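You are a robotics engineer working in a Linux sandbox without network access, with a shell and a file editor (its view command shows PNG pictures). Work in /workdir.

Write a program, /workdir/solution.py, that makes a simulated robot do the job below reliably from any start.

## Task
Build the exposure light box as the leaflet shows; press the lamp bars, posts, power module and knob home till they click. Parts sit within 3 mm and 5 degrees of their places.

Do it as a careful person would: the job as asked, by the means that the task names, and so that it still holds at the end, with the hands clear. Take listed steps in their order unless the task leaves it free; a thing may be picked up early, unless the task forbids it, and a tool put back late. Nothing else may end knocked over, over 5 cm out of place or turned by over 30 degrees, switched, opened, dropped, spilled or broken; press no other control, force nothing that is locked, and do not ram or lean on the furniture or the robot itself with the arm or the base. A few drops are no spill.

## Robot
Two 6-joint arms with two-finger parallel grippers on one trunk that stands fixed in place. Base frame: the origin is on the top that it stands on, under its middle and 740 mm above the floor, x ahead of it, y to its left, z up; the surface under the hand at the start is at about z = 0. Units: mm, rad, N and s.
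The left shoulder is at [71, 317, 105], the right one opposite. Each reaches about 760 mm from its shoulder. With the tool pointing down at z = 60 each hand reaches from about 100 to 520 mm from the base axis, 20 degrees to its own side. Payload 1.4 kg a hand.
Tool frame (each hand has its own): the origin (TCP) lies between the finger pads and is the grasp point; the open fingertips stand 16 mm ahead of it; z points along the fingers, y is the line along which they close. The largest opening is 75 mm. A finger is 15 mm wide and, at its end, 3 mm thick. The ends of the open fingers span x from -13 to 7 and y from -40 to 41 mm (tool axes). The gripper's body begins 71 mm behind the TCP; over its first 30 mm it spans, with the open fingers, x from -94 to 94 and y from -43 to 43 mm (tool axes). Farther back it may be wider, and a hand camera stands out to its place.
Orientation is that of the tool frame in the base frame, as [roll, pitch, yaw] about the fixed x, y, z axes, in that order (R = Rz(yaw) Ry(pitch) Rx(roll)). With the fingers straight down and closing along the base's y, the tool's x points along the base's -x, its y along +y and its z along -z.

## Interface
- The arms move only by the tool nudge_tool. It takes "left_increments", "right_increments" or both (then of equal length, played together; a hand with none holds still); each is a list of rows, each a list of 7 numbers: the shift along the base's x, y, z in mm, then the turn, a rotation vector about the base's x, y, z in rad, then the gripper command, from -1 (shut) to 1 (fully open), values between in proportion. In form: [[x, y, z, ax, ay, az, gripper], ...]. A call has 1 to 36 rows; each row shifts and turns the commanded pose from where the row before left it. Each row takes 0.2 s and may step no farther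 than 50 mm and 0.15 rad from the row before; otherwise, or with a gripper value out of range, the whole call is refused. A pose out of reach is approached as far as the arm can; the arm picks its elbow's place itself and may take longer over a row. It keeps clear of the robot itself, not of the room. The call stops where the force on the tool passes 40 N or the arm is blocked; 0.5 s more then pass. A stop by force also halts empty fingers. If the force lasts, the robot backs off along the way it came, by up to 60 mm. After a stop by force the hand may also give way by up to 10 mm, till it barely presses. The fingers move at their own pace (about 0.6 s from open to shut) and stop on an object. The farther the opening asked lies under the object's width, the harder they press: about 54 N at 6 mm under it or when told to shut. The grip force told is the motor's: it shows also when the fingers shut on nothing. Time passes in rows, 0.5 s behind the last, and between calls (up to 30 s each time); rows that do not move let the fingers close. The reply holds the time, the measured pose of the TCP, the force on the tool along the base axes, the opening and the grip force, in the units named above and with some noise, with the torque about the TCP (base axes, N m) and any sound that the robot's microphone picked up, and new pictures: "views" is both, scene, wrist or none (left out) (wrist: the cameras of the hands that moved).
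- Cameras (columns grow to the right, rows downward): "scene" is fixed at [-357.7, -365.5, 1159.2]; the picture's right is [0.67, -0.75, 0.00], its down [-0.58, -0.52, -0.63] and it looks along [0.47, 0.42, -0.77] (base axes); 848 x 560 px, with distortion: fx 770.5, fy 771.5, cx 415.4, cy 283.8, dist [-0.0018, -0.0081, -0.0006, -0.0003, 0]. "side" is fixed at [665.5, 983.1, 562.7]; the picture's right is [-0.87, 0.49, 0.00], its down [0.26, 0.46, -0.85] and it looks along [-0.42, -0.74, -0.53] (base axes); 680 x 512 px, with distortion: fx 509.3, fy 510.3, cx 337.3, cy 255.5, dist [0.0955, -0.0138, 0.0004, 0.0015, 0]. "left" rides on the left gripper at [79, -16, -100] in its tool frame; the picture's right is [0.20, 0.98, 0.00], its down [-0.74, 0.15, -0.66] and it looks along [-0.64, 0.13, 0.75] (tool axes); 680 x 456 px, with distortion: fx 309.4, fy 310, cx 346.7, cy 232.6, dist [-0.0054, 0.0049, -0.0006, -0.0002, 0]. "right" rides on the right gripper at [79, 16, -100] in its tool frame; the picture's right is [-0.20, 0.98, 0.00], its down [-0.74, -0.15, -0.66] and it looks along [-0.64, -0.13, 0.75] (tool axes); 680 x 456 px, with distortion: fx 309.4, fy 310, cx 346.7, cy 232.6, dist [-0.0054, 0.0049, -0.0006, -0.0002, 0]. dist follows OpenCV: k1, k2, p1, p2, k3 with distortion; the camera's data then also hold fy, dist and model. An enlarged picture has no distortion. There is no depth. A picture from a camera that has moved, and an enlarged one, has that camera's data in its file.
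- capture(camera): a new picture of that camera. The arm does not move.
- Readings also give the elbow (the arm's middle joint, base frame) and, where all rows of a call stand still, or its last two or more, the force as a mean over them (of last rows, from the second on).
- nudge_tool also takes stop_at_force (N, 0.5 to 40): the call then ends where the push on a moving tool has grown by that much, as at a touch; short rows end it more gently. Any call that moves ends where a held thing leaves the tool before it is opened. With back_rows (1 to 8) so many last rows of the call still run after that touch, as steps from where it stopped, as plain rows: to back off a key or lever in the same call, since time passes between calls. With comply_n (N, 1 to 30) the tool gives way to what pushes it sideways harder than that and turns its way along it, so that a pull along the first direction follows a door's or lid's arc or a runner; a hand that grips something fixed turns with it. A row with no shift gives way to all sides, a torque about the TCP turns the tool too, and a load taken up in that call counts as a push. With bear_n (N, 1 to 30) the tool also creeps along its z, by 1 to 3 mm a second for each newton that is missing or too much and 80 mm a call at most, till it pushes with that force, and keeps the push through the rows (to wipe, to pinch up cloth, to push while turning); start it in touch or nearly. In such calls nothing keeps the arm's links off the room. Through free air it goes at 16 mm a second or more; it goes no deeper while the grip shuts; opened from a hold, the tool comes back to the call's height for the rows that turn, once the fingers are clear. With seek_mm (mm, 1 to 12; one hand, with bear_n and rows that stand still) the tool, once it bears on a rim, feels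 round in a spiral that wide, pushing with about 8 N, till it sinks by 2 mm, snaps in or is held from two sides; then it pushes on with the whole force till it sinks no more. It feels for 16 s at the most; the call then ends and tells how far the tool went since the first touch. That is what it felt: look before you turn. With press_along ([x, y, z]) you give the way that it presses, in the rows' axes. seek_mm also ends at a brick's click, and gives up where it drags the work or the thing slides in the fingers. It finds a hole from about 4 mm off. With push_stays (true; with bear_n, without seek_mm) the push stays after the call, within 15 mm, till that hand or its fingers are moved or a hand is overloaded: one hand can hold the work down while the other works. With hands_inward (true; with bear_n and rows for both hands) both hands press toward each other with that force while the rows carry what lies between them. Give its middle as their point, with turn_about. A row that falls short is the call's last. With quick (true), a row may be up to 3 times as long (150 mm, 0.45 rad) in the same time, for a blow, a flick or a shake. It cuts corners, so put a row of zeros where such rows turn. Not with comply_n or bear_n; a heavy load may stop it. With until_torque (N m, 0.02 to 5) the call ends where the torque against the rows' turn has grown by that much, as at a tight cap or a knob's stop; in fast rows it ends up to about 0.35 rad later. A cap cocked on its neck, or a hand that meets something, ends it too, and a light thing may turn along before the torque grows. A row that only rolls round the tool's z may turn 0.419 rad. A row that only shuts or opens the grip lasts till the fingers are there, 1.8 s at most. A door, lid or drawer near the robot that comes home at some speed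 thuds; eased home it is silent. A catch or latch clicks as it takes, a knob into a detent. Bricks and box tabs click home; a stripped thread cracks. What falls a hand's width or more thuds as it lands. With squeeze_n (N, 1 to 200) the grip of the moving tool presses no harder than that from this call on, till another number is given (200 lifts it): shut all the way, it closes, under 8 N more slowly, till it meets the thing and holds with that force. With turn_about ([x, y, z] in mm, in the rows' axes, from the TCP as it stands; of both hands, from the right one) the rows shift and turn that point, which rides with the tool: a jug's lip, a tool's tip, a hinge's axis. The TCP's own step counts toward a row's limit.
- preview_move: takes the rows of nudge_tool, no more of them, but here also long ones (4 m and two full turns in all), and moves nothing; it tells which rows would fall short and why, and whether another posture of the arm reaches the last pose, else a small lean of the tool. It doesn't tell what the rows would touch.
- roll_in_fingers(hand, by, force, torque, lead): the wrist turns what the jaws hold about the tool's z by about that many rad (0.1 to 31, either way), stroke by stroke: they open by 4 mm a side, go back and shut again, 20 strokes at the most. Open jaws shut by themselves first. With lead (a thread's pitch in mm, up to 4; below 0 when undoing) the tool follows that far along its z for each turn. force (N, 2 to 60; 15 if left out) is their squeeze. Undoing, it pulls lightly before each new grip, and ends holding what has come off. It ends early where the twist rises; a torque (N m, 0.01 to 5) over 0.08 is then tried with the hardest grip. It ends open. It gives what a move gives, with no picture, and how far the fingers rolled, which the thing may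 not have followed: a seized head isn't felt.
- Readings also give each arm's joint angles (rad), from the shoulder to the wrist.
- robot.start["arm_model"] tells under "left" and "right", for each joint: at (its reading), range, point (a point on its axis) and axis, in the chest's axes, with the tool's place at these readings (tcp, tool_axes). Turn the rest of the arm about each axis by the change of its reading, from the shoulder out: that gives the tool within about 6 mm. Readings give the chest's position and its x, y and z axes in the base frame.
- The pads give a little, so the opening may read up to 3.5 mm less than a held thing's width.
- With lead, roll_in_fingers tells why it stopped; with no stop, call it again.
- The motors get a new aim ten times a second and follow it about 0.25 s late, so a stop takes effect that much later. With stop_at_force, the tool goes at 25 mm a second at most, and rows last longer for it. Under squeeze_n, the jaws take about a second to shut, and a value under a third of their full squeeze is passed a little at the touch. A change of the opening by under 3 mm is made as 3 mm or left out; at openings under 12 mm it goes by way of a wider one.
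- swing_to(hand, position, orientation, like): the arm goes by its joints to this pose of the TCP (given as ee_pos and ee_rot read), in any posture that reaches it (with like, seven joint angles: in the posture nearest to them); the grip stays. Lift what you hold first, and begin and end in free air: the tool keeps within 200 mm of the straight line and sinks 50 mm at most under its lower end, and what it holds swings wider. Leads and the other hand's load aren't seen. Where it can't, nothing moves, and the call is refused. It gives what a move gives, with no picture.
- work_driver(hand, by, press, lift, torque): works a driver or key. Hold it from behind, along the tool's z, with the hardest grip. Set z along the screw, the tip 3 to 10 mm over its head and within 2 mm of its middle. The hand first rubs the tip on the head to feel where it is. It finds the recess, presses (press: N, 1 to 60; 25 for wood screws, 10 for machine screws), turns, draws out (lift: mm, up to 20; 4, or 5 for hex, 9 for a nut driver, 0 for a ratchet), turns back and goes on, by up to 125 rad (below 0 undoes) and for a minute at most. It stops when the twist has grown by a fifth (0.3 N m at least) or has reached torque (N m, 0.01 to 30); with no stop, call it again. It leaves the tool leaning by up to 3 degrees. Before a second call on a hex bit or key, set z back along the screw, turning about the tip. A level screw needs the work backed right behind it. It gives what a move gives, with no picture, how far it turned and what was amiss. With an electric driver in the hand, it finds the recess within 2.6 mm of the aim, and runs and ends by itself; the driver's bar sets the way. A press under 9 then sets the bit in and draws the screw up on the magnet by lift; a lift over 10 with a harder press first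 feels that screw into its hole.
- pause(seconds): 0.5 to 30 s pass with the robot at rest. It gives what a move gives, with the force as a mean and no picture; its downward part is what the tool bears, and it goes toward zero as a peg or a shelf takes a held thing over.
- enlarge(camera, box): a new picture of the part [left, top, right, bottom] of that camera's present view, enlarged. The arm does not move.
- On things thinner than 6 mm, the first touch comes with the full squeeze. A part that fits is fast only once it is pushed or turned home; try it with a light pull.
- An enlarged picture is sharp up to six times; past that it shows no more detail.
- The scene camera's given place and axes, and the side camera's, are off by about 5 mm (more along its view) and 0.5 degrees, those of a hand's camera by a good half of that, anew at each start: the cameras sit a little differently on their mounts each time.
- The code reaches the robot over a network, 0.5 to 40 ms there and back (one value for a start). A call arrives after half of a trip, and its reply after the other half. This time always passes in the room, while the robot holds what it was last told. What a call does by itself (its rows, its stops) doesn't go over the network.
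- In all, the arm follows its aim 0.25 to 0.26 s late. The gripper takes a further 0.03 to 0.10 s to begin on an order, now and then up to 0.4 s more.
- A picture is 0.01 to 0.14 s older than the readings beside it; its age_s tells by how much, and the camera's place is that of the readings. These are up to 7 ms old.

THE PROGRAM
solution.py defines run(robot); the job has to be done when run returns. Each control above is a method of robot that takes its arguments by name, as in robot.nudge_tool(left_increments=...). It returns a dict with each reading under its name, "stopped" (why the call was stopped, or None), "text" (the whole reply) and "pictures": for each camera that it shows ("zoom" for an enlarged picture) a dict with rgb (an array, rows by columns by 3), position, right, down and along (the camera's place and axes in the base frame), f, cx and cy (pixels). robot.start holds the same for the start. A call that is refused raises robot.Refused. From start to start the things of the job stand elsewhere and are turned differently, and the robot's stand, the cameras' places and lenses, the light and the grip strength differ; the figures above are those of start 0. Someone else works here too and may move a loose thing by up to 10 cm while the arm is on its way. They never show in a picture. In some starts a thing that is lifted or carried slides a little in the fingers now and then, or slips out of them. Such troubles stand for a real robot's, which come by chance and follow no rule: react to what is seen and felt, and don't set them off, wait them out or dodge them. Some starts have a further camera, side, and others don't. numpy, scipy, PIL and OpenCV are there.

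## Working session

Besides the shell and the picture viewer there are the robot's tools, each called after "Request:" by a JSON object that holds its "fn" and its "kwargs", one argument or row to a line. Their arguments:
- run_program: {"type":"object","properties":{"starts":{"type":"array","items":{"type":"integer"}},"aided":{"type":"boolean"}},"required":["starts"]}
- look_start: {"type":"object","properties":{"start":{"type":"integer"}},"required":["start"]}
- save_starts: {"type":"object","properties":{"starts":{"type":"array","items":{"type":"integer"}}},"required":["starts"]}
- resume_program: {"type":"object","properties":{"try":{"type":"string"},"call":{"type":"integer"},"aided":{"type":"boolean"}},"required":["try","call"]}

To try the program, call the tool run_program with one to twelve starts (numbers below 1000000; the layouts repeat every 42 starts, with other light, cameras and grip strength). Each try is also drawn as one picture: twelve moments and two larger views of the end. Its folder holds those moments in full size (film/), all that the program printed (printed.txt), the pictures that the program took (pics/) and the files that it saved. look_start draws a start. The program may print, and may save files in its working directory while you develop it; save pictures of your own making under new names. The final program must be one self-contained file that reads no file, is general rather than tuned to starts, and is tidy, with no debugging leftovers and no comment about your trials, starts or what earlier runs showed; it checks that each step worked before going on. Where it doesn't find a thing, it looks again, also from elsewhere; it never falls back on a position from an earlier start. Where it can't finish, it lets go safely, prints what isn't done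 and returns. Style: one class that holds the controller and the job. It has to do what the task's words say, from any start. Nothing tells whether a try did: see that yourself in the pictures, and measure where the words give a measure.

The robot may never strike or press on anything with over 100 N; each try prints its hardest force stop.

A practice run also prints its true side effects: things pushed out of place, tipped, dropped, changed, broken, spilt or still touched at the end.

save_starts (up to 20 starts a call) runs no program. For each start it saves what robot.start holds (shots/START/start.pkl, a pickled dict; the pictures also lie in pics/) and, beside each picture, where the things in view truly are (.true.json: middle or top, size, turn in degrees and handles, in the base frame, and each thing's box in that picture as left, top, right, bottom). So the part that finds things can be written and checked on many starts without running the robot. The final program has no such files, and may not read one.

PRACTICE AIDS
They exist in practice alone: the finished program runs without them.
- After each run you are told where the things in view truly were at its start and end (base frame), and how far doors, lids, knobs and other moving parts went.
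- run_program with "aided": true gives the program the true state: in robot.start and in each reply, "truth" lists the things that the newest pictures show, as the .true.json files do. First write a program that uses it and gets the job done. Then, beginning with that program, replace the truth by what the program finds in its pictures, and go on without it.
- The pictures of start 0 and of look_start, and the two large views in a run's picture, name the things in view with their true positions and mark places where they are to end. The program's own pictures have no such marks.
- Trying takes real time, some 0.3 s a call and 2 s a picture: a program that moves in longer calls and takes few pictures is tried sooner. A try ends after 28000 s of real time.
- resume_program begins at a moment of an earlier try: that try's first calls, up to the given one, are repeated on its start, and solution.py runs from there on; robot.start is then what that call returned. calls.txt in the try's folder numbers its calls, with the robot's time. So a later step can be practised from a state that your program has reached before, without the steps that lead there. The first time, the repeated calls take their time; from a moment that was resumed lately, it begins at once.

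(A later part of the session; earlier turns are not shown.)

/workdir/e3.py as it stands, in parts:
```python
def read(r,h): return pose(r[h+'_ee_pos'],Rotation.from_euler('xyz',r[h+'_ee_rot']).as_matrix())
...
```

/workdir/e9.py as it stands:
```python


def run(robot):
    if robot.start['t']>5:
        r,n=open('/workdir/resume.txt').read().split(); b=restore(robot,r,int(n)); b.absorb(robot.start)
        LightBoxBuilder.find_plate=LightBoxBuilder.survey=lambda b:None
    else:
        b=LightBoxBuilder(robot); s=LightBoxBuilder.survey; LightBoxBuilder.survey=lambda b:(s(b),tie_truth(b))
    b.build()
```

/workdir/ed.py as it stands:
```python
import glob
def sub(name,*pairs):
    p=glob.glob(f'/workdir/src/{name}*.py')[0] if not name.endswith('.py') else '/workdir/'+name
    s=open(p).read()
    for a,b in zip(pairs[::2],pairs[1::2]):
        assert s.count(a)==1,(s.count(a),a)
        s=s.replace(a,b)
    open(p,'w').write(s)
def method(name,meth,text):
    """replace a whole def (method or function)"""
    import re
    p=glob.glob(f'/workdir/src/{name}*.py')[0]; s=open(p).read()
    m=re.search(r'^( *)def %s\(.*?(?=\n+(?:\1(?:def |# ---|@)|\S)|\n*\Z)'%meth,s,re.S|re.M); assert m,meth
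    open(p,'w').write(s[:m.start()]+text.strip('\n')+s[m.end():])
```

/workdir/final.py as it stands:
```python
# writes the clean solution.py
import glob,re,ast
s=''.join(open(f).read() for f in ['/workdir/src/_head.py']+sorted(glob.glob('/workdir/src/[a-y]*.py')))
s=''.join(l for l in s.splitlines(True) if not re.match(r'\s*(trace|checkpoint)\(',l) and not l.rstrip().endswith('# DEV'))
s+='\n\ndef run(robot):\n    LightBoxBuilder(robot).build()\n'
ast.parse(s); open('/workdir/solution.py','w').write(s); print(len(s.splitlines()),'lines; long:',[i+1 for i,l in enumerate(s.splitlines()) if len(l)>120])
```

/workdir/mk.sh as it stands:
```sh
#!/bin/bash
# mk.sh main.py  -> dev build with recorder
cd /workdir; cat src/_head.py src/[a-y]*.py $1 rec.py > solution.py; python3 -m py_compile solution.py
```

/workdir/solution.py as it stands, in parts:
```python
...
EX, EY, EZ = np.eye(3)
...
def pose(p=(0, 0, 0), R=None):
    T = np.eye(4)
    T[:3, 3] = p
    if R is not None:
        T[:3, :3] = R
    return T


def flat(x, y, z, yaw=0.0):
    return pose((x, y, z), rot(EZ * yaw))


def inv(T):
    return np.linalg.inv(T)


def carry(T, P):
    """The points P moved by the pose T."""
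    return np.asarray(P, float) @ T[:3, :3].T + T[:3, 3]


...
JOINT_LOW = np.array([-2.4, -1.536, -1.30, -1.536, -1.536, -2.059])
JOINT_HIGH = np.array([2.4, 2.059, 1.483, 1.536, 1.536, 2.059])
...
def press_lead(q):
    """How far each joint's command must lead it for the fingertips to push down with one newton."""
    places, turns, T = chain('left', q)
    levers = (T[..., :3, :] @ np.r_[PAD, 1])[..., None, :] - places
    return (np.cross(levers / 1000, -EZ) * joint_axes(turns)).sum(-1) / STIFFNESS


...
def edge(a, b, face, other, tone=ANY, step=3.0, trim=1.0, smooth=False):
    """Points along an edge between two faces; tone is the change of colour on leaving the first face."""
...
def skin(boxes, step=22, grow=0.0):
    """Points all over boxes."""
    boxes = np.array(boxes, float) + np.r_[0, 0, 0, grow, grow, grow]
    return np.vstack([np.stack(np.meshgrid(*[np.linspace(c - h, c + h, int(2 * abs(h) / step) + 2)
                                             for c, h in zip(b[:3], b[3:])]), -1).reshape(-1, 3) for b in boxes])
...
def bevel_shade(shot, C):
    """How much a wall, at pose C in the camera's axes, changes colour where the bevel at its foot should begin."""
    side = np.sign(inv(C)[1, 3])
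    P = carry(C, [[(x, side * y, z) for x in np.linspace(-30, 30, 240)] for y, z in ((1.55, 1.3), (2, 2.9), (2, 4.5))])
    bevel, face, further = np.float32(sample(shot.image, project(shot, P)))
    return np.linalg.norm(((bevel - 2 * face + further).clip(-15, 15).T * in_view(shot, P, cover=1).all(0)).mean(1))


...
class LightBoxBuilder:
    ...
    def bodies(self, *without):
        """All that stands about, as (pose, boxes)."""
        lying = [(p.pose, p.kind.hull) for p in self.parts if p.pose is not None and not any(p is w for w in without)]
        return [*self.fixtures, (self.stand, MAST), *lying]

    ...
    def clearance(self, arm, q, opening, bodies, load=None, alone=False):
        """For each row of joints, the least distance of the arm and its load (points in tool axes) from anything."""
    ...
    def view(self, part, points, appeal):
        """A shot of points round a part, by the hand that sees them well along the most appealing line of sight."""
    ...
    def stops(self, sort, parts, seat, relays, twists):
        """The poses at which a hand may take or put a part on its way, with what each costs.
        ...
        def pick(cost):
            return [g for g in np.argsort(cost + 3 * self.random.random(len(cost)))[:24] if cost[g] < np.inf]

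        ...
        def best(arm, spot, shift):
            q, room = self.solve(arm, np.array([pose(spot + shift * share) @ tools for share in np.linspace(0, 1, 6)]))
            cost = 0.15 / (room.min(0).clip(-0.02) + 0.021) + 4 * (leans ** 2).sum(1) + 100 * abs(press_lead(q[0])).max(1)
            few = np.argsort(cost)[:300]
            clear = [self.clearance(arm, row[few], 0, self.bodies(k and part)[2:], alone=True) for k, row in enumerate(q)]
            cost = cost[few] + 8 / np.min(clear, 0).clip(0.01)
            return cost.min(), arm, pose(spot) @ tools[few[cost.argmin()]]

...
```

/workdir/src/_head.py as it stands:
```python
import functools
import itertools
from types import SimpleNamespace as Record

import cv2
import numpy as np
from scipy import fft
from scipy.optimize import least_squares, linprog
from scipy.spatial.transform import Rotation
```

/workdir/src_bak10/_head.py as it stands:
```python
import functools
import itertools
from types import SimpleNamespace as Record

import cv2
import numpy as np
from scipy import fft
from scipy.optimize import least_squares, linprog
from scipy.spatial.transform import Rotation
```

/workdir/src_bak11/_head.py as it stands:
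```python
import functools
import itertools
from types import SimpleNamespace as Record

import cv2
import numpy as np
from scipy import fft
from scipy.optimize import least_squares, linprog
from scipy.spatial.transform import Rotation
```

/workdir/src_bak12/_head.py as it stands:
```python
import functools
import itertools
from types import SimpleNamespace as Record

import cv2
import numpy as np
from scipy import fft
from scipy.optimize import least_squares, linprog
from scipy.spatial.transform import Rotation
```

```bash
cd /workdir && cat src/q_handle.py src/r_fit.py
```

```text
    # ------------------------------------------------------------ taking and putting

    def eased(self, arm, T):
        """The tool pose T, leant just so far that it is well within reach."""
        axis = unit(np.cross(T[:3, 3] - carry(arm.stand, ARM_FOOT[arm.name]), EZ))
        angles = np.array(sorted(np.linspace(-0.6, 0.6, 121), key=abs))
        options = np.array([turned(T, np.r_[0, 0, 0, axis * angle], carry(T, PAD)) for angle in angles])
        return options[np.argmax(np.minimum(self.solve(arm, options)[1], 0.015))]

    def rise(self, arm, height, pace=15):
        self.straight(arm, shifted(self.tool(arm), EZ * height), pace)

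    def back_off(self, arm):
        """Raises a hand that is low and close to anything."""
        for _ in range(2):
            if self.room_for(arm, self.joints(arm)[None], True)[0] < 20 and self.tool(arm)[2, 3] < 190:
                self.rise(arm, 35)

    def come_over(self, arm, T, height, out=EZ):
        """Brings the tool from anywhere to a height above a pose, or out from it in another direction."""
        self.travel(arm, self.solve(arm, self.eased(arm, shifted(T, out * height)))[0])

    def inspect(self, arm, part, T):
        """Looks at a part closely from near the tool pose T, and corrects its pose. Tells whether that is sure."""
        sort, near = part.kind, self.solve(arm, self.eased(arm, shifted(T, EZ * 70)))[0]
        points = carry(part.pose, skin(sort.hull, 30, 6))

        def worth(q, seen, sight):
            far = np.linalg.norm(sight.mean(1), axis=1)
            return seen.mean(1) ** 3 / np.maximum(far, 200) * np.exp(-np.linalg.norm(q - near, axis=1))

        self.post(arm, self.vantage(arm, points[::len(points) // 40 + 1], worth, 30, near, part)[0])
        shots, bodies = self.pictures([arm.name], points, 15), self.bodies(part)
        guesses = [part.pose] if part.studied or len(sort.rests) < 4 or not sort.stands else alikes(sort, part.pose)
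        fits = [examine(sort.form, guess, shots, bodies, CLOSELY) for guess in guesses]
        fit = max(fits, key=credit)
        trace('inspect', sort.name, [round(f.evidence) for f in fits], fit.share, fit.colour, fit.views, 'moved', told(motion(part.pose, fit.pose)), 'true', off(self, sort, fit.pose))
        sure = convincing(fit) and fit is fits[0] and (part.studied or fit.pose[2, 2] > 0.8)
        if sure:
            part.pose, part.seen_by = fit.pose, arm
        return sure

    def relocate(self, arm, part, T):
        """Looks at a part from near the tool pose T, and looks for it if it doesn't lie as expected."""
        if not self.inspect(arm, part, T):
            self.find(part)

    def widest(self, arm, part, q, least):
        """The opening, of some mm over the least, that keeps the fingers clear of all but the part."""
        room = lambda opening: min(self.clearance(arm, q[None], opening, self.bodies(part), alone=True)[0], 3)
        return max(np.minimum(least + np.arange(8, -1, -2), FULL_OPEN), key=room)

    def straddle(self, arm, part, T, out):
        """Brings the open fingers round a part to the tool pose T from one direction, corrected by a last look."""
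        height, pad, trim = self.depth(part, T, out), carry(T, PAD), np.zeros(3)
        self.come_over(arm, T, height + 27, out)
        self.settle(arm, shifted(T, out * (height + 12)), out=out)
        fit = self.sight(arm, part)
        if not convincing(fit):
            raise RuntimeError(f'the {part.kind.name} is not where it was')
        seen = self.eye(arm.name) @ fit.seen[arm.name] if arm.name in fit.seen else fit.pose
        moved = carry(seen @ inv(part.pose), pad) - pad
        T = shifted(T, moved - 0.5 * out * (moved @ out))
        for _ in range(4):
            self.settle(arm, shifted(T, trim + out * (height + 5)), (0.5,), out)
            self.straight(arm, shifted(T, trim), 6, force=0)
            miss = carry(self.tool(arm), PAD) - carry(T, PAD)
            trace('at grasp', miss)
            if miss @ out < 5:
                return
            trim += np.cross(np.cross(out, self.random.normal(size=3) * 0.7 - 0.4 * miss.clip(-3, 3)), out)
            self.straight(arm, shifted(T, out * (height + 10)), rest=0, force=0)
        raise RuntimeError(f'the fingers do not get round the {part.kind.name}')

    def grip(self, arm, part, T, how, twist, out):
        """Shuts the fingers on a part at the tool pose T; how holds the grasp and its width.

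        Fingers that can get only their very tips on it, or meet a heavy part askew, bear down so as not to ride over it.
        """
        opening = self.widest(arm, part, self.solve(arm, T)[0], opening_for(how.width, twist))
        self.fingers(arm, opening, 1)
        self.straddle(arm, part, T, out)
        if twist.any() and part.kind.heavy:
            self.bear(arm, 4)
        elif min(box_distance(carry(how.grasp, PAD), box) for box in part.kind.hull) > 1:
            self.bear(arm, 2)
        self.fingers(arm, 0, 6, squeeze_n=200)
        trace('shut', arm.opening, told(motion(T, self.tool(arm))))
        if arm.lead.any():
            self.bear(arm, 0)
        if not max(how.width - 4, 1.5) < arm.opening < how.width + 2 + 20 * np.linalg.norm(twist):
            self.fingers(arm, opening, 4)
            self.straight(arm, shifted(T, out * (self.depth(part, T, out) + 15)), 8)
            raise RuntimeError(f'the fingers missed the {part.kind.name}')
        arm.part, arm.width, arm.grasp, arm.mishaps = part, how.width, how.grasp, 0
        self.in_work, part.studied = part, False
        arm.hold = arm.lie = inv(how.grasp)

    def take(self, move):
        """Grips a part and lifts it."""
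        arm, part, twist = move.arm, move.take.part, move.take.twist
        part.seen_by = None
        T = tools_at(move.take.pose, move.grasp[None], twist)[0]
        self.grip(arm, part, T, move, twist, way_out(move.take.pose @ move.grasp))
        if part.kind.heavy and (twist.any() or np.abs(carry(move.grasp, PAD)[:2]).min() > 1):
            arm.hold = inv(self.tool(arm)) @ move.take.pose
            return self.haul(arm)
        self.rise(arm, move.take.rise, 8)
        self.rise(arm, 25)
        self.sight_hold(arm)

    def hand_over(self, giver, meeting):
        """Passes the held part to the other hand in the air."""
        taker, part = self.other(giver), giver.part
        self.travel(giver, meeting.joints, rest=2)
        self.watch(taker, part)
        self.sight_hold(giver)
        T = part.pose @ meeting.grasp
        self.grip(taker, part, T, meeting, np.zeros(3), -T[:3, 2])
        self.let_go(giver, -self.tool(giver)[:3, 2], 25)
        self.sight_hold(taker)

    def haul(self, arm):
        """Slides a part that is too heavy for the grip on it to where it can be taken better, and lets go."""
        sort, tool, bodies = arm.part.kind, self.tool(arm), self.bodies(arm.part)[2:]
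        slide = lambda d: np.array([turned(tool, d * share, carry(tool, PAD)) for share in np.linspace(0, 1, 10)])
        outline, grasps = skin(sort.hull, 12), (sort.turns[:, None] @ sort.grasps).reshape(-1, 4, 4)

        def cost(d):
            (q, room), poses = self.solve(arm, slide(d)), slide(d) @ arm.hold
            P = np.array([carry(T, outline) for T in poses])
            clear = self.clearance(arm, q, arm.opening, bodies), body_distance(P, 0, bodies, 5.0)
            if (room[1:].min() < 0.015 or np.diff(ground(P).max(1)).max() > 0
                    or any(c.min() < min(c[0], 5) - 0.5 for c in clear)):
                return np.inf
            q, room = self.solve(arm, poses[-1] @ grasps)
            room = np.minimum(room, self.solve(arm, shifted(poses[-1], EZ * 25) @ grasps)[1]) - 0.05
            costs = np.tile(sort.costs, len(sort.turns)) + 0.15 / (room.clip(0) + 0.1) - 20 * room.clip(None, 0)
            few = np.argsort(costs)[:12]
            clear = self.clearance(arm, q[few], opening_for(arm.width), bodies, alone=True)
            return (costs[few] + 3 / clear.clip(0.5)).min() + abs(d[5])

        best = np.inf, np.zeros(6)
        for scale in np.geomspace(1.3, 0.2, 400):
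            d = best[1] + scale * self.random.normal(size=6) * (50, 50, 0, 0, 0, 0.25)
            best = min(best, (cost(d), d), key=lambda option: option[0])
        trace('haul', told(best[1]), best[0])
        self.follow(arm, paced(arm.name, self.solve(arm, slide(best[1]))[0], 5), force=0.5)
        self.release(arm, at_rest(sort, self.tool(arm) @ arm.hold))

    def poke(self, part, strokes):
        """Takes shut fingertips along the first stroke that an arm can make. Gives the arm and the stroke's shift.

        A stroke is a spot close to a part, and a shift that leads onto the part.
        """
        leans = self.random.normal(size=(3000, 3)) * (0.2, 0.2, 0) * self.random.choice((1, 1, 2.5), (3000, 1))
        spins = about(2, self.random.uniform(-np.pi, np.pi, len(leans))) @ rot(EY * np.pi)
        tools = np.array([pose(-R @ TIP, R) for R in Rotation.from_rotvec(leans).as_matrix() @ spins])

        def best(arm, spot, shift):
            q, room = self.solve(arm, np.array([pose(spot + shift * share) @ tools for share in np.linspace(0, 1, 6)]))
            cost = 0.15 / (room.min(0).clip(-0.02) + 0.021) + 4 * (leans ** 2).sum(1) + 100 * abs(press_lead(q[0])).max(1)
            few = np.argsort(cost)[:300]
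            clear = [self.clearance(arm, row[few], 0, self.bodies(k and part)[2:], alone=True) for k, row in enumerate(q)]
            cost = cost[few] + 8 / np.min(clear, 0).clip(0.01)
            return cost.min(), arm, pose(spot) @ tools[few[cost.argmin()]]

        for spot, shift in strokes:
            cost, arm, T = min((best(arm, spot, shift) for arm in self.arms.values()), key=lambda option: option[0])
            if cost < 12:
                self.fingers(arm, 0, 4)
                self.come_over(arm, T, 30)
                self.settle(arm, shifted(T, EZ * 15 * (shift[2] == 0)))
                self.straight(arm, T, 6, force=0)
                self.straight(arm, shifted(T, shift), 4, force=0)
                trace('poke', arm.name, cost, spot, shift, told(motion(shifted(T, shift), self.tool(arm))), np.degrees(np.arccos(-T[2, 2])))
                return arm, shift
        raise RuntimeError(f'no fingertip gets at the {part.kind.name}')

    def shove(self, part):
        """Pushes a part that can't be gripped where it lies out into the open, and finds it again."""
        sort, bodies, middle = part.kind, self.bodies(part), carry(part.pose, part.kind.middle)
        outline, feet = carry(part.pose, skin(sort.hull, 12)), carry(self.stand, list(ARM_FOOT.values()))

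        def badness(shift):
            P = outline + np.linspace(0, 1, 12)[:, None, None] * shift
            clear, far = body_distance(P, 0, bodies, 0.0), abs(np.linalg.norm(feet - middle - shift, axis=1) - 380)
            if clear.min() < clear[0] - 1.5 or (abs(P[-1] - TABLE[:3]) + 30 > TABLE[3:])[:, :2].any():
                return np.inf
            free = body_distance(P[-1, :, None], 0, bodies[2:], 30.0).mean()
            return max(far.min(), 120) / 30 - free / 5 + np.linalg.norm(shift) / 150

        def behind(shift):
            free = free_share(middle - unit(shift) * 300, [middle], [(part.pose, sort.hull)], -12)
            return middle - unit(shift) * 300 * (1 - free) - EZ * np.clip(middle[2] - ground(middle) - 3, -1, 4)

        ways = unit(np.r_[part.pose[:3, :3].T, -part.pose[:3, :3].T, self.random.normal(size=(24, 3))] * (1, 1, 0))
        shifts = sorted((way * length for way in ways for length in (50, 85, 120, 160)), key=badness)
        arm, shift = self.poke(part, [(behind(shift), shift) for shift in shifts[:24] if badness(shift) < np.inf])
        self.straight(arm, shifted(self.tool(arm), -unit(shift) * 8), 6, force=0)
        self.rise(arm, 50, 8)
        self.in_work, part.pose = part, shifted(part.pose, shift)
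        self.find(part)

    def depth(self, part, T, out):
        """How far the fingertips of a tool at T have to go out of the way to be clear of a part."""
        P = carry(part.pose, part.kind.skin) - carry(T, PAD)
        return (P[np.linalg.norm(np.cross(P, out), axis=1) < 36] @ out).max(initial=0) + 7

    def sight(self, arm, part, learn=False):
        """Measures the pose of a part from where the hands are, and may refit the arm there. Gives the fit."""
        self.send(arm, [arm.aim])
        shots = self.pictures(SIDE, carry(part.pose, part.kind.skin), 35)
        fit = examine(part.kind.form, part.pose, shots, self.bodies(part), CLOSELY)
        trace('sight', fit.share, fit.colour, fit.views, 'reg', [s.note for s in shots], 'moved', told(motion(part.pose, fit.pose)), 'sd', told(fit.doubt), 'true', off(self, part.kind, fit.pose))
        for shot in shots:
            if learn and shot.name == arm.name and shot.evidence > 40:
                self.refit(arm, shot.pose, shot.doubt @ shot.doubt.T, shot.spot)
        return fit

    def watch(self, arm, part):
        """Posts a free hand where its camera sees the part in the other hand, and from a new side."""
        points = carry(part.pose, skin(part.kind.hull[:1], 999))
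        points = np.vstack([points + EZ * 3, points - EZ * 20])
        others = unit([points.mean(0) - self.eye(name)[:3, 3] for name in [*self.fixed, self.other(arm).name]])

        def worth(q, seen, sight):
            far, line = np.linalg.norm(sight.mean(1), axis=1), unit(sight.mean(1))
            apart = np.linalg.norm(np.cross(line[:, None], others), axis=2).min(1)
            return seen.mean(1) ** 3 * np.minimum(apart, 0.5) * np.clip(-line[:, 2], 0, 0.55) / (abs(far - 380) + 600)

        self.post(arm, self.vantage(arm, points, worth, 55, of=part, alone=False)[0])

    def sight_hold(self, arm):
        """Measures where the held part is, and how it lies in the fingers."""
        part, fits = arm.part, []
        self.send(arm, [arm.aim])
        shots = self.pictures(SIDE, carry(part.pose, part.kind.skin), 45)
        mount = inv(self.tool(arm)) @ self.eye(arm.name)
        tool = next((shot.pose @ inv(mount) for shot in shots if shot.name == arm.name), self.tool(arm))
        grasp = arm.lie @ arm.grasp @ pose(PAD)
        square = np.r_[-EY * grasp[:3, 3], np.cross(grasp[:3, 1], EY) * (not part.kind.heavy)]
        guess = tool @ turned(arm.lie, square, grasp[:3, 3])
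        askew = min(0.00025 * np.ptp(part.kind.skin[:, 1:], axis=0).max(), 0.02)
        for slide in (1.5, 4, 9):
            spread = (slide, 0.7, slide, askew, 0.022 * slide, min(2 * askew, 0.015))
            fits.append(examine(part.kind.form, guess, shots, self.bodies(part), spread, tool @ pose(PAD), arm.name))
            if fits[-1].share > 0.85:
                break
        fit = max(fits, key=lambda fit: fit.amount * (fit.share - 0.25))
        trace('hold', arm.opening, [round(f.share, 2) for f in fits], fit.colour, fit.views, 'reg', [s.note for s in shots], 'moved', told(motion(part.pose, fit.pose)), 'sd', told(fit.doubt), 'true', off(self, part.kind, fit.pose))
        if not convincing(fit, held=True):
            raise RuntimeError(f'the {part.kind.name} is not made out in the fingers')
        part.pose, arm.hold = fit.pose, inv(self.tool(arm)) @ fit.pose
        arm.lie = mount @ fit.seen[arm.name] if arm.name in fit.seen else arm.hold

    def let_go(self, arm, out, beyond):
        """Opens the fingers and draws them off the part in one direction, and so far beyond it."""
        part, arm.part = arm.part, None
        self.fingers(arm, self.widest(arm, part, self.joints(arm), opening_for(arm.width)), 4, squeeze_n=200)
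        tool = self.tool(arm)
        self.straight(arm, shifted(tool, out * (self.depth(part, tool, out) + beyond)), 8)

    def release(self, arm, T):
        """Lets go of the part, which stays at pose T, and draws the fingers up along their faces."""
        self.bear(arm, 0)
        arm.part.pose = T
        self.let_go(arm, way_out(self.tool(arm)), 5)
        self.rise(arm, 25)

    def put_down(self, arm, stop):
        """Sets the held part down on the table."""
        part, T = arm.part, stop.pose @ inv(arm.hold)
        self.come_over(arm, T, 25)
        self.settle(arm, shifted(T, EZ * 8), (1,))
        self.straight(arm, shifted(T, -EZ * 2), 4, force=0)
        self.release(arm, at_rest(part.kind, part.pose))

    def lay_aside(self, arm):
        """Sets the held part down on a free spot, leant as little as the grip on it allows."""
        part, grasp = arm.part, inv(arm.hold)
        spots = sorted(self.relays(part.kind, part, 150), key=lambda T: -T[2, 2])
        for lean, T in itertools.product((0, 0.3, 0.6, 1), spots):
            T = tilted(part.kind, T, unit(np.cross(EZ, (T @ grasp)[:3, 2])), lean)
            stop = Record(place=1, pose=T, seat=T, part=None, twist=np.zeros(3))
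            if self.hand_room(arm, stop, part, grasp[None], np.array([arm.width]))[0] > 0.5:
                trace('lay aside', lean, T[:3, 3], T[2, :3])
                return self.put_down(arm, stop)
        raise RuntimeError(f'there is no place to set the {part.kind.name} down')

    # ------------------------------------------------------------ fitting

    def hover(self, arm, stop):
        """Holds the part just over its seat, and measures it there till it is where it was taken to be."""
        part = arm.part
        for _ in range(3):
            self.settle(arm, shifted(stop.pose, EZ * HOVER) @ inv(arm.hold), (0.7, 0.4))
            before = part.pose
            self.sight_hold(arm)
            if np.abs(carry(before, part.kind.sole) - carry(part.pose, part.kind.sole)).max() < 1.5:
                break

    def enter(self, arm, stop, loose):
        """Sets the held part lightly on the mouth of its seat, again and again till it sinks in.

        A loose grip lets a part that has to come aslant lie flat there.
        """
        part, sort, trim, seen = arm.part, arm.part.kind, np.zeros(3), 0
        sunk = lambda: (carry(stop.pose, sort.sole) - carry(part.pose, sort.sole))[:, 2].min()
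        self.come_over(arm, stop.pose @ inv(arm.hold), 25)
        self.watch(self.other(arm), part)
        self.sight_hold(arm)
        for attempt in range(10):
            if attempt >= seen:
                self.hover(arm, stop)
                seen = attempt + 4 * (sort.clicks and not loose)
            aim = shifted(stop.pose, np.r_[self.random.normal(size=2) * 0.1 * attempt, 0])
            T = shifted(aim, trim) @ inv(arm.hold)
            self.settle(arm, shifted(T, EZ * HOVER), (0.3,))
            self.straight(arm, shifted(T, -EZ * (sort.bite + 3)), 3, force=0)
            trim += 0.3 * np.clip(aim[:3, 3] - part.pose[:3, 3], -2, 2) * (1, 1, 0)
            trace('land', attempt, told(motion(stop.pose, part.pose)), sunk(), arm.force)
            if loose:
                self.fingers(arm, 0, squeeze_n=4)
                self.follow(arm, [true_joints(arm.goal, arm.error)] * 4, force=2.5)
                trace('  loose', told(motion(stop.pose, part.pose)), sunk())
            elif not sort.clicks:
                self.sight_hold(arm)
                trace('  seen', told(motion(stop.pose, part.pose)), sunk())
            if sunk() > sort.bite:
                return
            if loose:
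                self.bear(arm, 0)
                self.fingers(arm, 0, squeeze_n=200)
            self.straight(arm, shifted(T, EZ * (HOVER + 6 * (not sort.clicks))), 10, rest=0, force=0)
        raise RuntimeError(f'the {sort.name} does not go into its seat')

    def lower(self, arm, seat, force):
        """Takes a part that has entered its seat down to the bottom; once it is well in, with a light grip."""
        part = arm.part
        begin, way = pose(part.pose[:3, 3], seat[:3, :3]) @ inv(arm.hold), part.pose[2, 3] - seat[2, 3] + 1
        for top, bottom in ((0, 18), (18, way)) if way > 20 else ((0, way),):
            if top:
                self.fingers(arm, 0, squeeze_n=5)
            depths = np.linspace(top, bottom, int(abs(bottom - top) / 8) + 2)
            q = self.solve(arm, np.array([self.eased(arm, shifted(begin, -EZ * d)) for d in depths]))[0]
            self.follow(arm, paced(arm.name, [q[0] if top else self.joints(arm), *q], 5), force=force)
            trace('lowered', told(motion(seat, part.pose)), arm.force, arm.opening)
        if part.pose[2, 3] - seat[2, 3] > 20:
            self.bear(arm, 0)
            raise RuntimeError(f'the {part.kind.name} sticks on its way down')

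    def press(self, arm):
        """Pushes down ever harder, as far as the arm can, till a click is heard. Tells whether it was."""
        q = self.joints(arm)
        for force in np.unique(np.minimum(np.arange(8, 37, 4), 0.31 / np.abs(press_lead(q)).max())):
            if 'snap' in self.heard:
                break
            try:
                self.follow(arm, [q] * 3, rest=2, force=force)
            except RuntimeError as trouble:
                print(f'Pressing no harder: {trouble}')
                break
            trace('  press', force, told(motion(self.tool(arm, q), self.tool(arm))), arm.force, self.heard)
        self.follow(arm, [q] * 5, force=1)
        return 'snap' in self.heard

    def centre(self, arm, seat):
        """Sets a part that has play in its seat down anew till it lies in the middle."""
        trim = np.zeros(3)
        for _ in range(5):
            miss = (arm.part.pose - seat)[:3, 3] * (1, 1, 0)
            trace('centre', miss)
            if np.linalg.norm(miss) < 0.8:
                break
            trim -= 0.6 * miss.clip(-2, 2)
            T = shifted(seat, trim) @ inv(arm.hold)
            self.straight(arm, shifted(T, EZ * 4), 3, rest=0, force=0)
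            self.straight(arm, shifted(T, -EZ * 1.5), 3, force=0)

    def tamp(self, part):
        """Presses a part that lies in its seat home with shut fingertips. Tells whether it clicked."""
        arm, _ = self.poke(part, [(carry(part.pose, EZ * (part.kind.skin[:, 2].max() + 8)), -EZ * 11)])
        clicked = self.press(arm)
        self.bear(arm, 0)
        self.rise(arm, 30, 8)
        return clicked

    def insert(self, arm, stop):
        """Fits the held part into its seat, lets go, and checks that it sits there."""
        part, sort, self.heard = arm.part, arm.part.kind, ''
        loose = sort.clicks and stop.pose[2, 2] < np.cos(0.05)
        self.enter(arm, stop, loose)
        if sort.floats:
            self.lower(arm, stop.seat, 0)
            self.centre(arm, stop.seat)
        elif not loose:
            self.lower(arm, stop.seat, 1)
            if sort.clicks:
                self.press(arm)
        self.release(arm, stop.seat)
        fit, clicked = self.sight(arm, part, learn=True), 'snap' in self.heard
        trace('SEATED', sort.name, clicked, told(motion(stop.seat, fit.pose)))
        if convincing(fit) and lies_in(sort, fit.pose, stop.seat):
            part.pose = fit.pose
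        elif not (sort.clicks and clicked):
            self.rise(arm, 20)
            self.relocate(arm, part, self.tool(arm))
        home = lies_in(sort, part.pose, stop.seat)
        if sort.clicks:
            home = clicked or home and self.tamp(part)
        if not home:
            raise RuntimeError(f'the {sort.name} did not go home')
        part.pose = part.seat = stop.seat
```

```bash
cd /workdir && python3 final.py && awk 'length>120{print NR": "length": "$0}' solution.py; python3 -m pyflakes solution.py 2>&1 | head
```

```text
2464 lines; long: [274, 1017, 1094, 1162, 1312, 1406, 1468, 1532, 1748, 1754, 1923, 2051, 2133, 2135]
274: 121:         edges += [edge(knee[k - 1], knee[k], out, slope(out), **how), edge(sole[k - 1], sole[k], -EZ, slope(out), **how),
1017: 121:     return lambda P: heights[tuple(np.moveaxis(np.clip((P[..., :2] - low) / 4 + 0.5, 0, counts - 1).astype(int), -1, 0))]
1094: 122:     odds = (sum(values[..., 3] for values, _, _ in looks) / (sum(seen for _, _, seen in looks) + 0.5)).ravel() ** 5 + 1e-9
1162: 122:             arm.read_pose = pose(reply[hand + '_ee_pos'], Rotation.from_euler('xyz', reply[hand + '_ee_rot']).as_matrix())
1312: 121:             q = np.vstack([np.linspace(a, b, int(np.abs(b - a).max() / 0.04) + 2) for a, b in zip(corners, corners[1:])])
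1406: 125:         """Fits the box so far in a shot, shifted and turned about a spot. Gives the evidence, the fit and its covariance."""
1468: 123:                 guesses = [best.pose @ flat(0, y, 0, yaw) for y in range(-72, 73, 36) for yaw in np.arange(0, span, np.pi)]
1532: 123:             scatter = self.random.normal(size=q.shape) * self.random.uniform(0.03, 0.4, (len(q), 1)) * (0.4, 1, 1, 1, 1, 1)
1748: 122:         facing = lambda boxes, side: self.view(part, carry(T, skin(boxes, 70, 12)), lambda line: np.exp(-8 * line @ side))
1754: 122:         return max(options, key=lambda option: np.log(bevel_shade(shot, seen @ inv(T) @ option) + 0.3) + 3 * option[2, 2])
1923: 121:             starts = [(first[:, g].min(), stops[first[:, g].argmin()], grasps[g], widths[g]) for g in pick(first.min(0))]
2051: 121:         Fingers that can get only their very tips on it, or meet a heavy part askew, bear down so as not to ride over it.
2133: 122:             cost = 0.15 / (room.min(0).clip(-0.02) + 0.021) + 4 * (leans ** 2).sum(1) + 100 * abs(press_lead(q[0])).max(1)
2135: 122:             clear = [self.clearance(arm, row[few], 0, self.bodies(k and part)[2:], alone=True) for k, row in enumerate(q)]
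python3.13: No module named pyflakes
```

```bash
cd /workdir && cp -r src src_bak13 && python3 - <<'E'
from ed import *
sub('b_shapes',"""        edges += [edge(knee[k - 1], knee[k], out, slope(out), **how), edge(sole[k - 1], sole[k], -EZ, slope(out), **how),
""","""        edges += [edge(knee[k - 1], knee[k], out, slope(out), **how),
                  edge(sole[k - 1], sole[k], -EZ, slope(out), **how),
""")
sub('e_search',"""    return lambda P: heights[tuple(np.moveaxis(np.clip((P[..., :2] - low) / 4 + 0.5, 0, counts - 1).astype(int), -1, 0))]
""","""    cell = lambda P: np.clip((P[..., :2] - low) / 4 + 0.5, 0, counts - 1).astype(int)
    return lambda P: heights[tuple(np.moveaxis(cell(P), -1, 0))]
""","""    odds = (sum(values[..., 3] for values, _, _ in looks) / (sum(seen for _, _, seen in looks) + 0.5)).ravel() ** 5 + 1e-9
""","""    coloured = sum(values[..., 3] for values, _, _ in looks) / (sum(seen for _, _, seen in looks) + 0.5)
    odds = coloured.ravel() ** 5 + 1e-9
""")
sub('m_class',"""            arm.read_pose = pose(reply[hand + '_ee_pos'], Rotation.from_euler('xyz', reply[hand + '_ee_rot']).as_matrix())
""","""            R = Rotation.from_euler('xyz', reply[hand + '_ee_rot']).as_matrix()
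            arm.read_pose = pose(reply[hand + '_ee_pos'], R)
""","""            q = np.vstack([np.linspace(a, b, int(np.abs(b - a).max() / 0.04) + 2) for a, b in zip(corners, corners[1:])])
""","""            q = np.vstack([np.linspace(a, b, int(np.abs(b - a).max() / 0.04) + 2)
                           for a, b in zip(corners, corners[1:])])
""")
sub('n_look','''"""Fits the box so far in a shot, shifted and turned about a spot. Gives the evidence, the fit and its covariance."""''',
'''"""Fits the box so far in a shot. Gives the evidence, the shift and turn about a spot, and their covariance."""''',
"""                guesses = [best.pose @ flat(0, y, 0, yaw) for y in range(-72, 73, 36) for yaw in np.arange(0, span, np.pi)]
""","""                guesses = [best.pose @ flat(0, y, 0, yaw)
                           for y in range(-72, 73, 36) for yaw in np.arange(0, span, np.pi)]
""","""            scatter = self.random.normal(size=q.shape) * self.random.uniform(0.03, 0.4, (len(q), 1)) * (0.4, 1, 1, 1, 1, 1)
            q = np.clip(near + scatter, JOINT_LOW + 0.1, JOINT_HIGH - 0.1)
""","""            scatter = self.random.normal(size=q.shape) * self.random.uniform(0.03, 0.4, (len(q), 1))
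            q = np.clip(near + scatter * (0.4, 1, 1, 1, 1, 1), JOINT_LOW + 0.1, JOINT_HIGH - 0.1)
""")
sub('o_find',"""        facing = lambda boxes, side: self.view(part, carry(T, skin(boxes, 70, 12)), lambda line: np.exp(-8 * line @ side))
""","""
        def facing(boxes, side):
            return self.view(part, carry(T, skin(boxes, 70, 12)), lambda line: np.exp(-8 * line @ side))

""","""        return max(options, key=lambda option: np.log(bevel_shade(shot, seen @ inv(T) @ option) + 0.3) + 3 * option[2, 2])
""","""        return max(options, key=lambda way: np.log(bevel_shade(shot, seen @ inv(T) @ way) + 0.3) + 3 * way[2, 2])
""")
sub('p_plan',"""            starts = [(first[:, g].min(), stops[first[:, g].argmin()], grasps[g], widths[g]) for g in pick(first.min(0))]
""","""            starts = [(first[:, g].min(), stops[first[:, g].argmin()], grasps[g], widths[g])
                      for g in pick(first.min(0))]
""")
sub('q_handle',"Fingers that can get only their very tips on it, or meet a heavy part askew, bear down so as not to ride over it.",
"Fingers that get only their very tips on it, or meet a heavy part askew, bear down so as not to ride over it.",
"""            cost = 0.15 / (room.min(0).clip(-0.02) + 0.021) + 4 * (leans ** 2).sum(1) + 100 * abs(press_lead(q[0])).max(1)
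            few = np.argsort(cost)[:300]
            clear = [self.clearance(arm, row[few], 0, self.bodies(k and part)[2:], alone=True) for k, row in enumerate(q)]
""","""            cost = 0.15 / (room.min(0).clip(-0.02) + 0.021) + 4 * (leans ** 2).sum(1)
            cost += 100 * abs(press_lead(q[0])).max(1)
            few = np.argsort(cost)[:300]
            clear = [self.clearance(arm, row[few], 0, self.bodies(part if k else None)[2:], alone=True)
                     for k, row in enumerate(q)]
""")
E
python3 final.py; grep -n -B3 "^# -----" solution.py | head -60;  (timeout 500 python3 mock.py 2 MISHAP stand | tail -8); ./mk.sh e9.py
```

```text
2476 lines; long: []
8-from scipy.optimize import least_squares, linprog
9-from scipy.spatial.transform import Rotation
10-
11:# ---------------------------------------------------------------- poses
--
77-    return np.arctan2(T[1, 0], T[0, 0])
78-
79-
80:# ---------------------------------------------------------------- arms
--
226-    speed = np.minimum(np.minimum(np.arange(n), np.arange(n)[::-1]) * 0.35 + 0.35, 1)
227-    at = np.cumsum(speed) / speed.sum() * run[-1]
228-    return np.stack([np.interp(at, run, joint) for joint in fine.T], 1)
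229:# ---------------------------------------------------------------- shapes
--
342-    boxes = np.array(boxes, float) + np.r_[0, 0, 0, grow, grow, grow]
343-    return np.vstack([np.stack(np.meshgrid(*[np.linspace(c - h, c + h, int(2 * abs(h) / step) + 2)
344-                                             for c, h in zip(b[:3], b[3:])]), -1).reshape(-1, 3) for b in boxes])
345:# ---------------------------------------------------------------- the kit
--
444-    return np.prod([np.clip((tone @ np.float32(w) - none) / (full - none), 0, 1) for w, none, full in COLOURS[name]], 0)
445-
446-
447:# ---------------------------------------------------------------- the gripper
--
670-    up = max((T[:3, :3] @ rest[2, :3] for rest in sort.rests), key=lambda v: v[2])
671-    tip = unit(np.cross(up, EZ)) * np.arccos(np.clip(up[2], -1, 1))
672-    return laid(sort, turned(T, np.r_[0, 0, 0, tip], carry(T, sort.middle)))
673:# ---------------------------------------------------------------- pictures
--
1131-    return poses[kept]
1132-
1133-
1134:# ---------------------------------------------------------------- the controller and the job
The light box is built.
2 ok 451 calls 795 s; cpu 57 6 detours
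```

```bash
cd /workdir && for f in b_shapes c_kit d_vision; do printf '\n\n' | cat - src/$f.py > /tmp/x && cp /tmp/x src/$f.py; done && python3 - <<'E'
s=open('/workdir/src/e_search.py').read()
s='\n\n# ---------------------------------------------------------------- searching the table\n'+s
open('/workdir/src/e_search.py','w').write(s)
E
python3 final.py; ./mk.sh e9.py; cat rec.py | head -70
```

```text
2485 lines; long: []


# ---- development recorder
import pickle as _pickle, time as _time, traceback as _tb
_R=None
np.set_printoptions(precision=2,suppress=True,linewidth=220)
_tf=open('trace.txt','w')
import re as _re
def trace(*a):
    print(_re.sub(r'np.(?:float|int)64\((.*?)\)',r'\1',f'[{_R.n-1} t{_R.t:.0f}] '+' '.join(str(round(float(v),2) if isinstance(v,(float,np.floating)) else v) for v in a)).replace(', ',' ').replace("'",'').replace('-0.0 ','0 ').replace(' 0.0 ',' 0 '),file=_tf,flush=True)
class _Rec:
    def __init__(s, robot):
        s.r=robot; s.start=robot.start; s.Refused=robot.Refused; s.n=0; s.t=0; s.truth=None; s.seen={}; s.f=open('log.pkl','wb'); s.put('start',{},robot.start,0)
    def put(s,name,kw,r,dt):
        if isinstance(r,dict):
            s.t=r.get('t',s.t); s.truth=r.get('truth') or s.truth; s.last=r; s.seen.update({(t['name'],*t['centre']):t for t in s.truth or []})
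            r=dict(r); r['pictures']={k:dict(p,rgb=cv2.imencode('.jpg',np.ascontiguousarray(p['rgb'][...,::-1]),[1,97,cv2.IMWRITE_JPEG_SAMPLING_FACTOR,cv2.IMWRITE_JPEG_SAMPLING_FACTOR_444])[1]) for k,p in (r.get('pictures') or {}).items()}
        _pickle.dump((s.n,name,kw,r,dt),s.f); s.f.flush(); s.n+=1
    def __getattr__(s,name):
        def call(**kw):
            t=_time.time(); r=getattr(s.r,name)(**kw); s.put(name,kw,r,_time.time()-t); return r
        return call
_run=run
def run(robot):
    global _R
    _R=_Rec(robot); _run(_R)

def told(d): return (np.asarray(d)*[1,1,1,57.3,57.3,57.3]).round(1).tolist()
def off(b,sort,T):
    """estimate minus truth (middle xyz, yaw), and true tilt"""
    th=[t for t in (_R.truth or []) if t['name']==sort.name]
    if not th or not hasattr(b,'K'): return ''
    mid=sort.middle.copy(); mid[2]=th[0]['size'][2]/2; c=carry(T,mid)
    t=min(th,key=lambda t:np.linalg.norm(c-carry(b.K,t['centre']))); n=360/len(sort.turns)
    return (c-carry(b.K,t['centre'])).round(1).tolist(), round(float((np.degrees(heading(T)-heading(b.K))-t['yaw']+n/2)%n-n/2),1), t['tilt']
def tie_truth(b):
    A=[];B=[]
    for t in _R.seen.values():
        c=carry(b.arms['left'].stand,t['centre']); P=[carry(p.pose,p.kind.middle) for p in b.parts if p.kind.name==t['name'] and p.pose is not None]
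        p=min(P,key=lambda p:np.linalg.norm(p-c)) if P else c+99
        if np.linalg.norm(p-c)<26: A.append(t['centre'][0]+1j*t['centre'][1]); B.append(p[0]+1j*p[1])
    if len(A)>3:
        A,B=np.array(A),np.array(B); w=np.ones(len(A))
        for _ in range(8):
            a,c=np.average(A,weights=w),np.average(B,weights=w); y=np.angle((w*(B-c)*(A-a).conj()).sum()); o=c-a*np.exp(1j*y); w=1/(1+abs(A*np.exp(1j*y)+o-B)**2)
        b.K=flat(o.real,o.imag,0,y)
def checkpoint(b):
    d={k:v for k,v in vars(b).items() if k not in('robot','plate','kinds')}
    kinds=[p.kind for p in b.parts]
    for p in b.parts: p.kind=Record(name=p.kind.name)
    d['cameras']={k:Record(**{a:v for a,v in vars(c).items() if a not in('image','gx','gy')}) for k,c in b.cameras.items()}
    import gzip
    _pickle.dump(d,gzip.open(f'state_{_R.n-1}.gz','wb',1)); trace('CP')
    for p,k in zip(b.parts,kinds): p.kind=k
def restore(robot,run,n):
    import gzip
    b=LightBoxBuilder.__new__(LightBoxBuilder); vars(b).update(_pickle.load(gzip.open(f'/workdir/runs/{run}/state_{n}.gz'))); b.robot=robot; _R.n=n+1
    b.plate,b.kinds=plate_shape(),kit_kinds()
    for p in b.parts: p.kind=next(k for k in b.kinds if k.name==p.kind.name)
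    if 'sightings' in vars(b):
        for a in b.arms.values():
            own=[s for s in b.sightings if s.arm is a]; a.sightings=own[:-1]; read,a.read=a.read,own[-1].read; a.error=np.zeros(24)
            b.refit(a,own[-1].eye,np.zeros((6,6)),np.zeros(3)); a.read=read
        del b.sightings
    vars(b).setdefault('in_work',None); vars(b).setdefault('fixed',[k for k in b.cameras if k not in SIDE])
    for a in b.arms.values():
        vars(a).setdefault('setbacks',[]); vars(a).setdefault('astray',False); vars(a).setdefault('mishaps',0)
        if a.part and not hasattr(a,'grasp'): a.grasp=inv(a.hold)
        if a.part and not hasattr(a,'lie'): a.lie=a.hold; a.pinch=carry(inv(a.hold),PAD)*(1,0,1)
    for p in b.parts:
```

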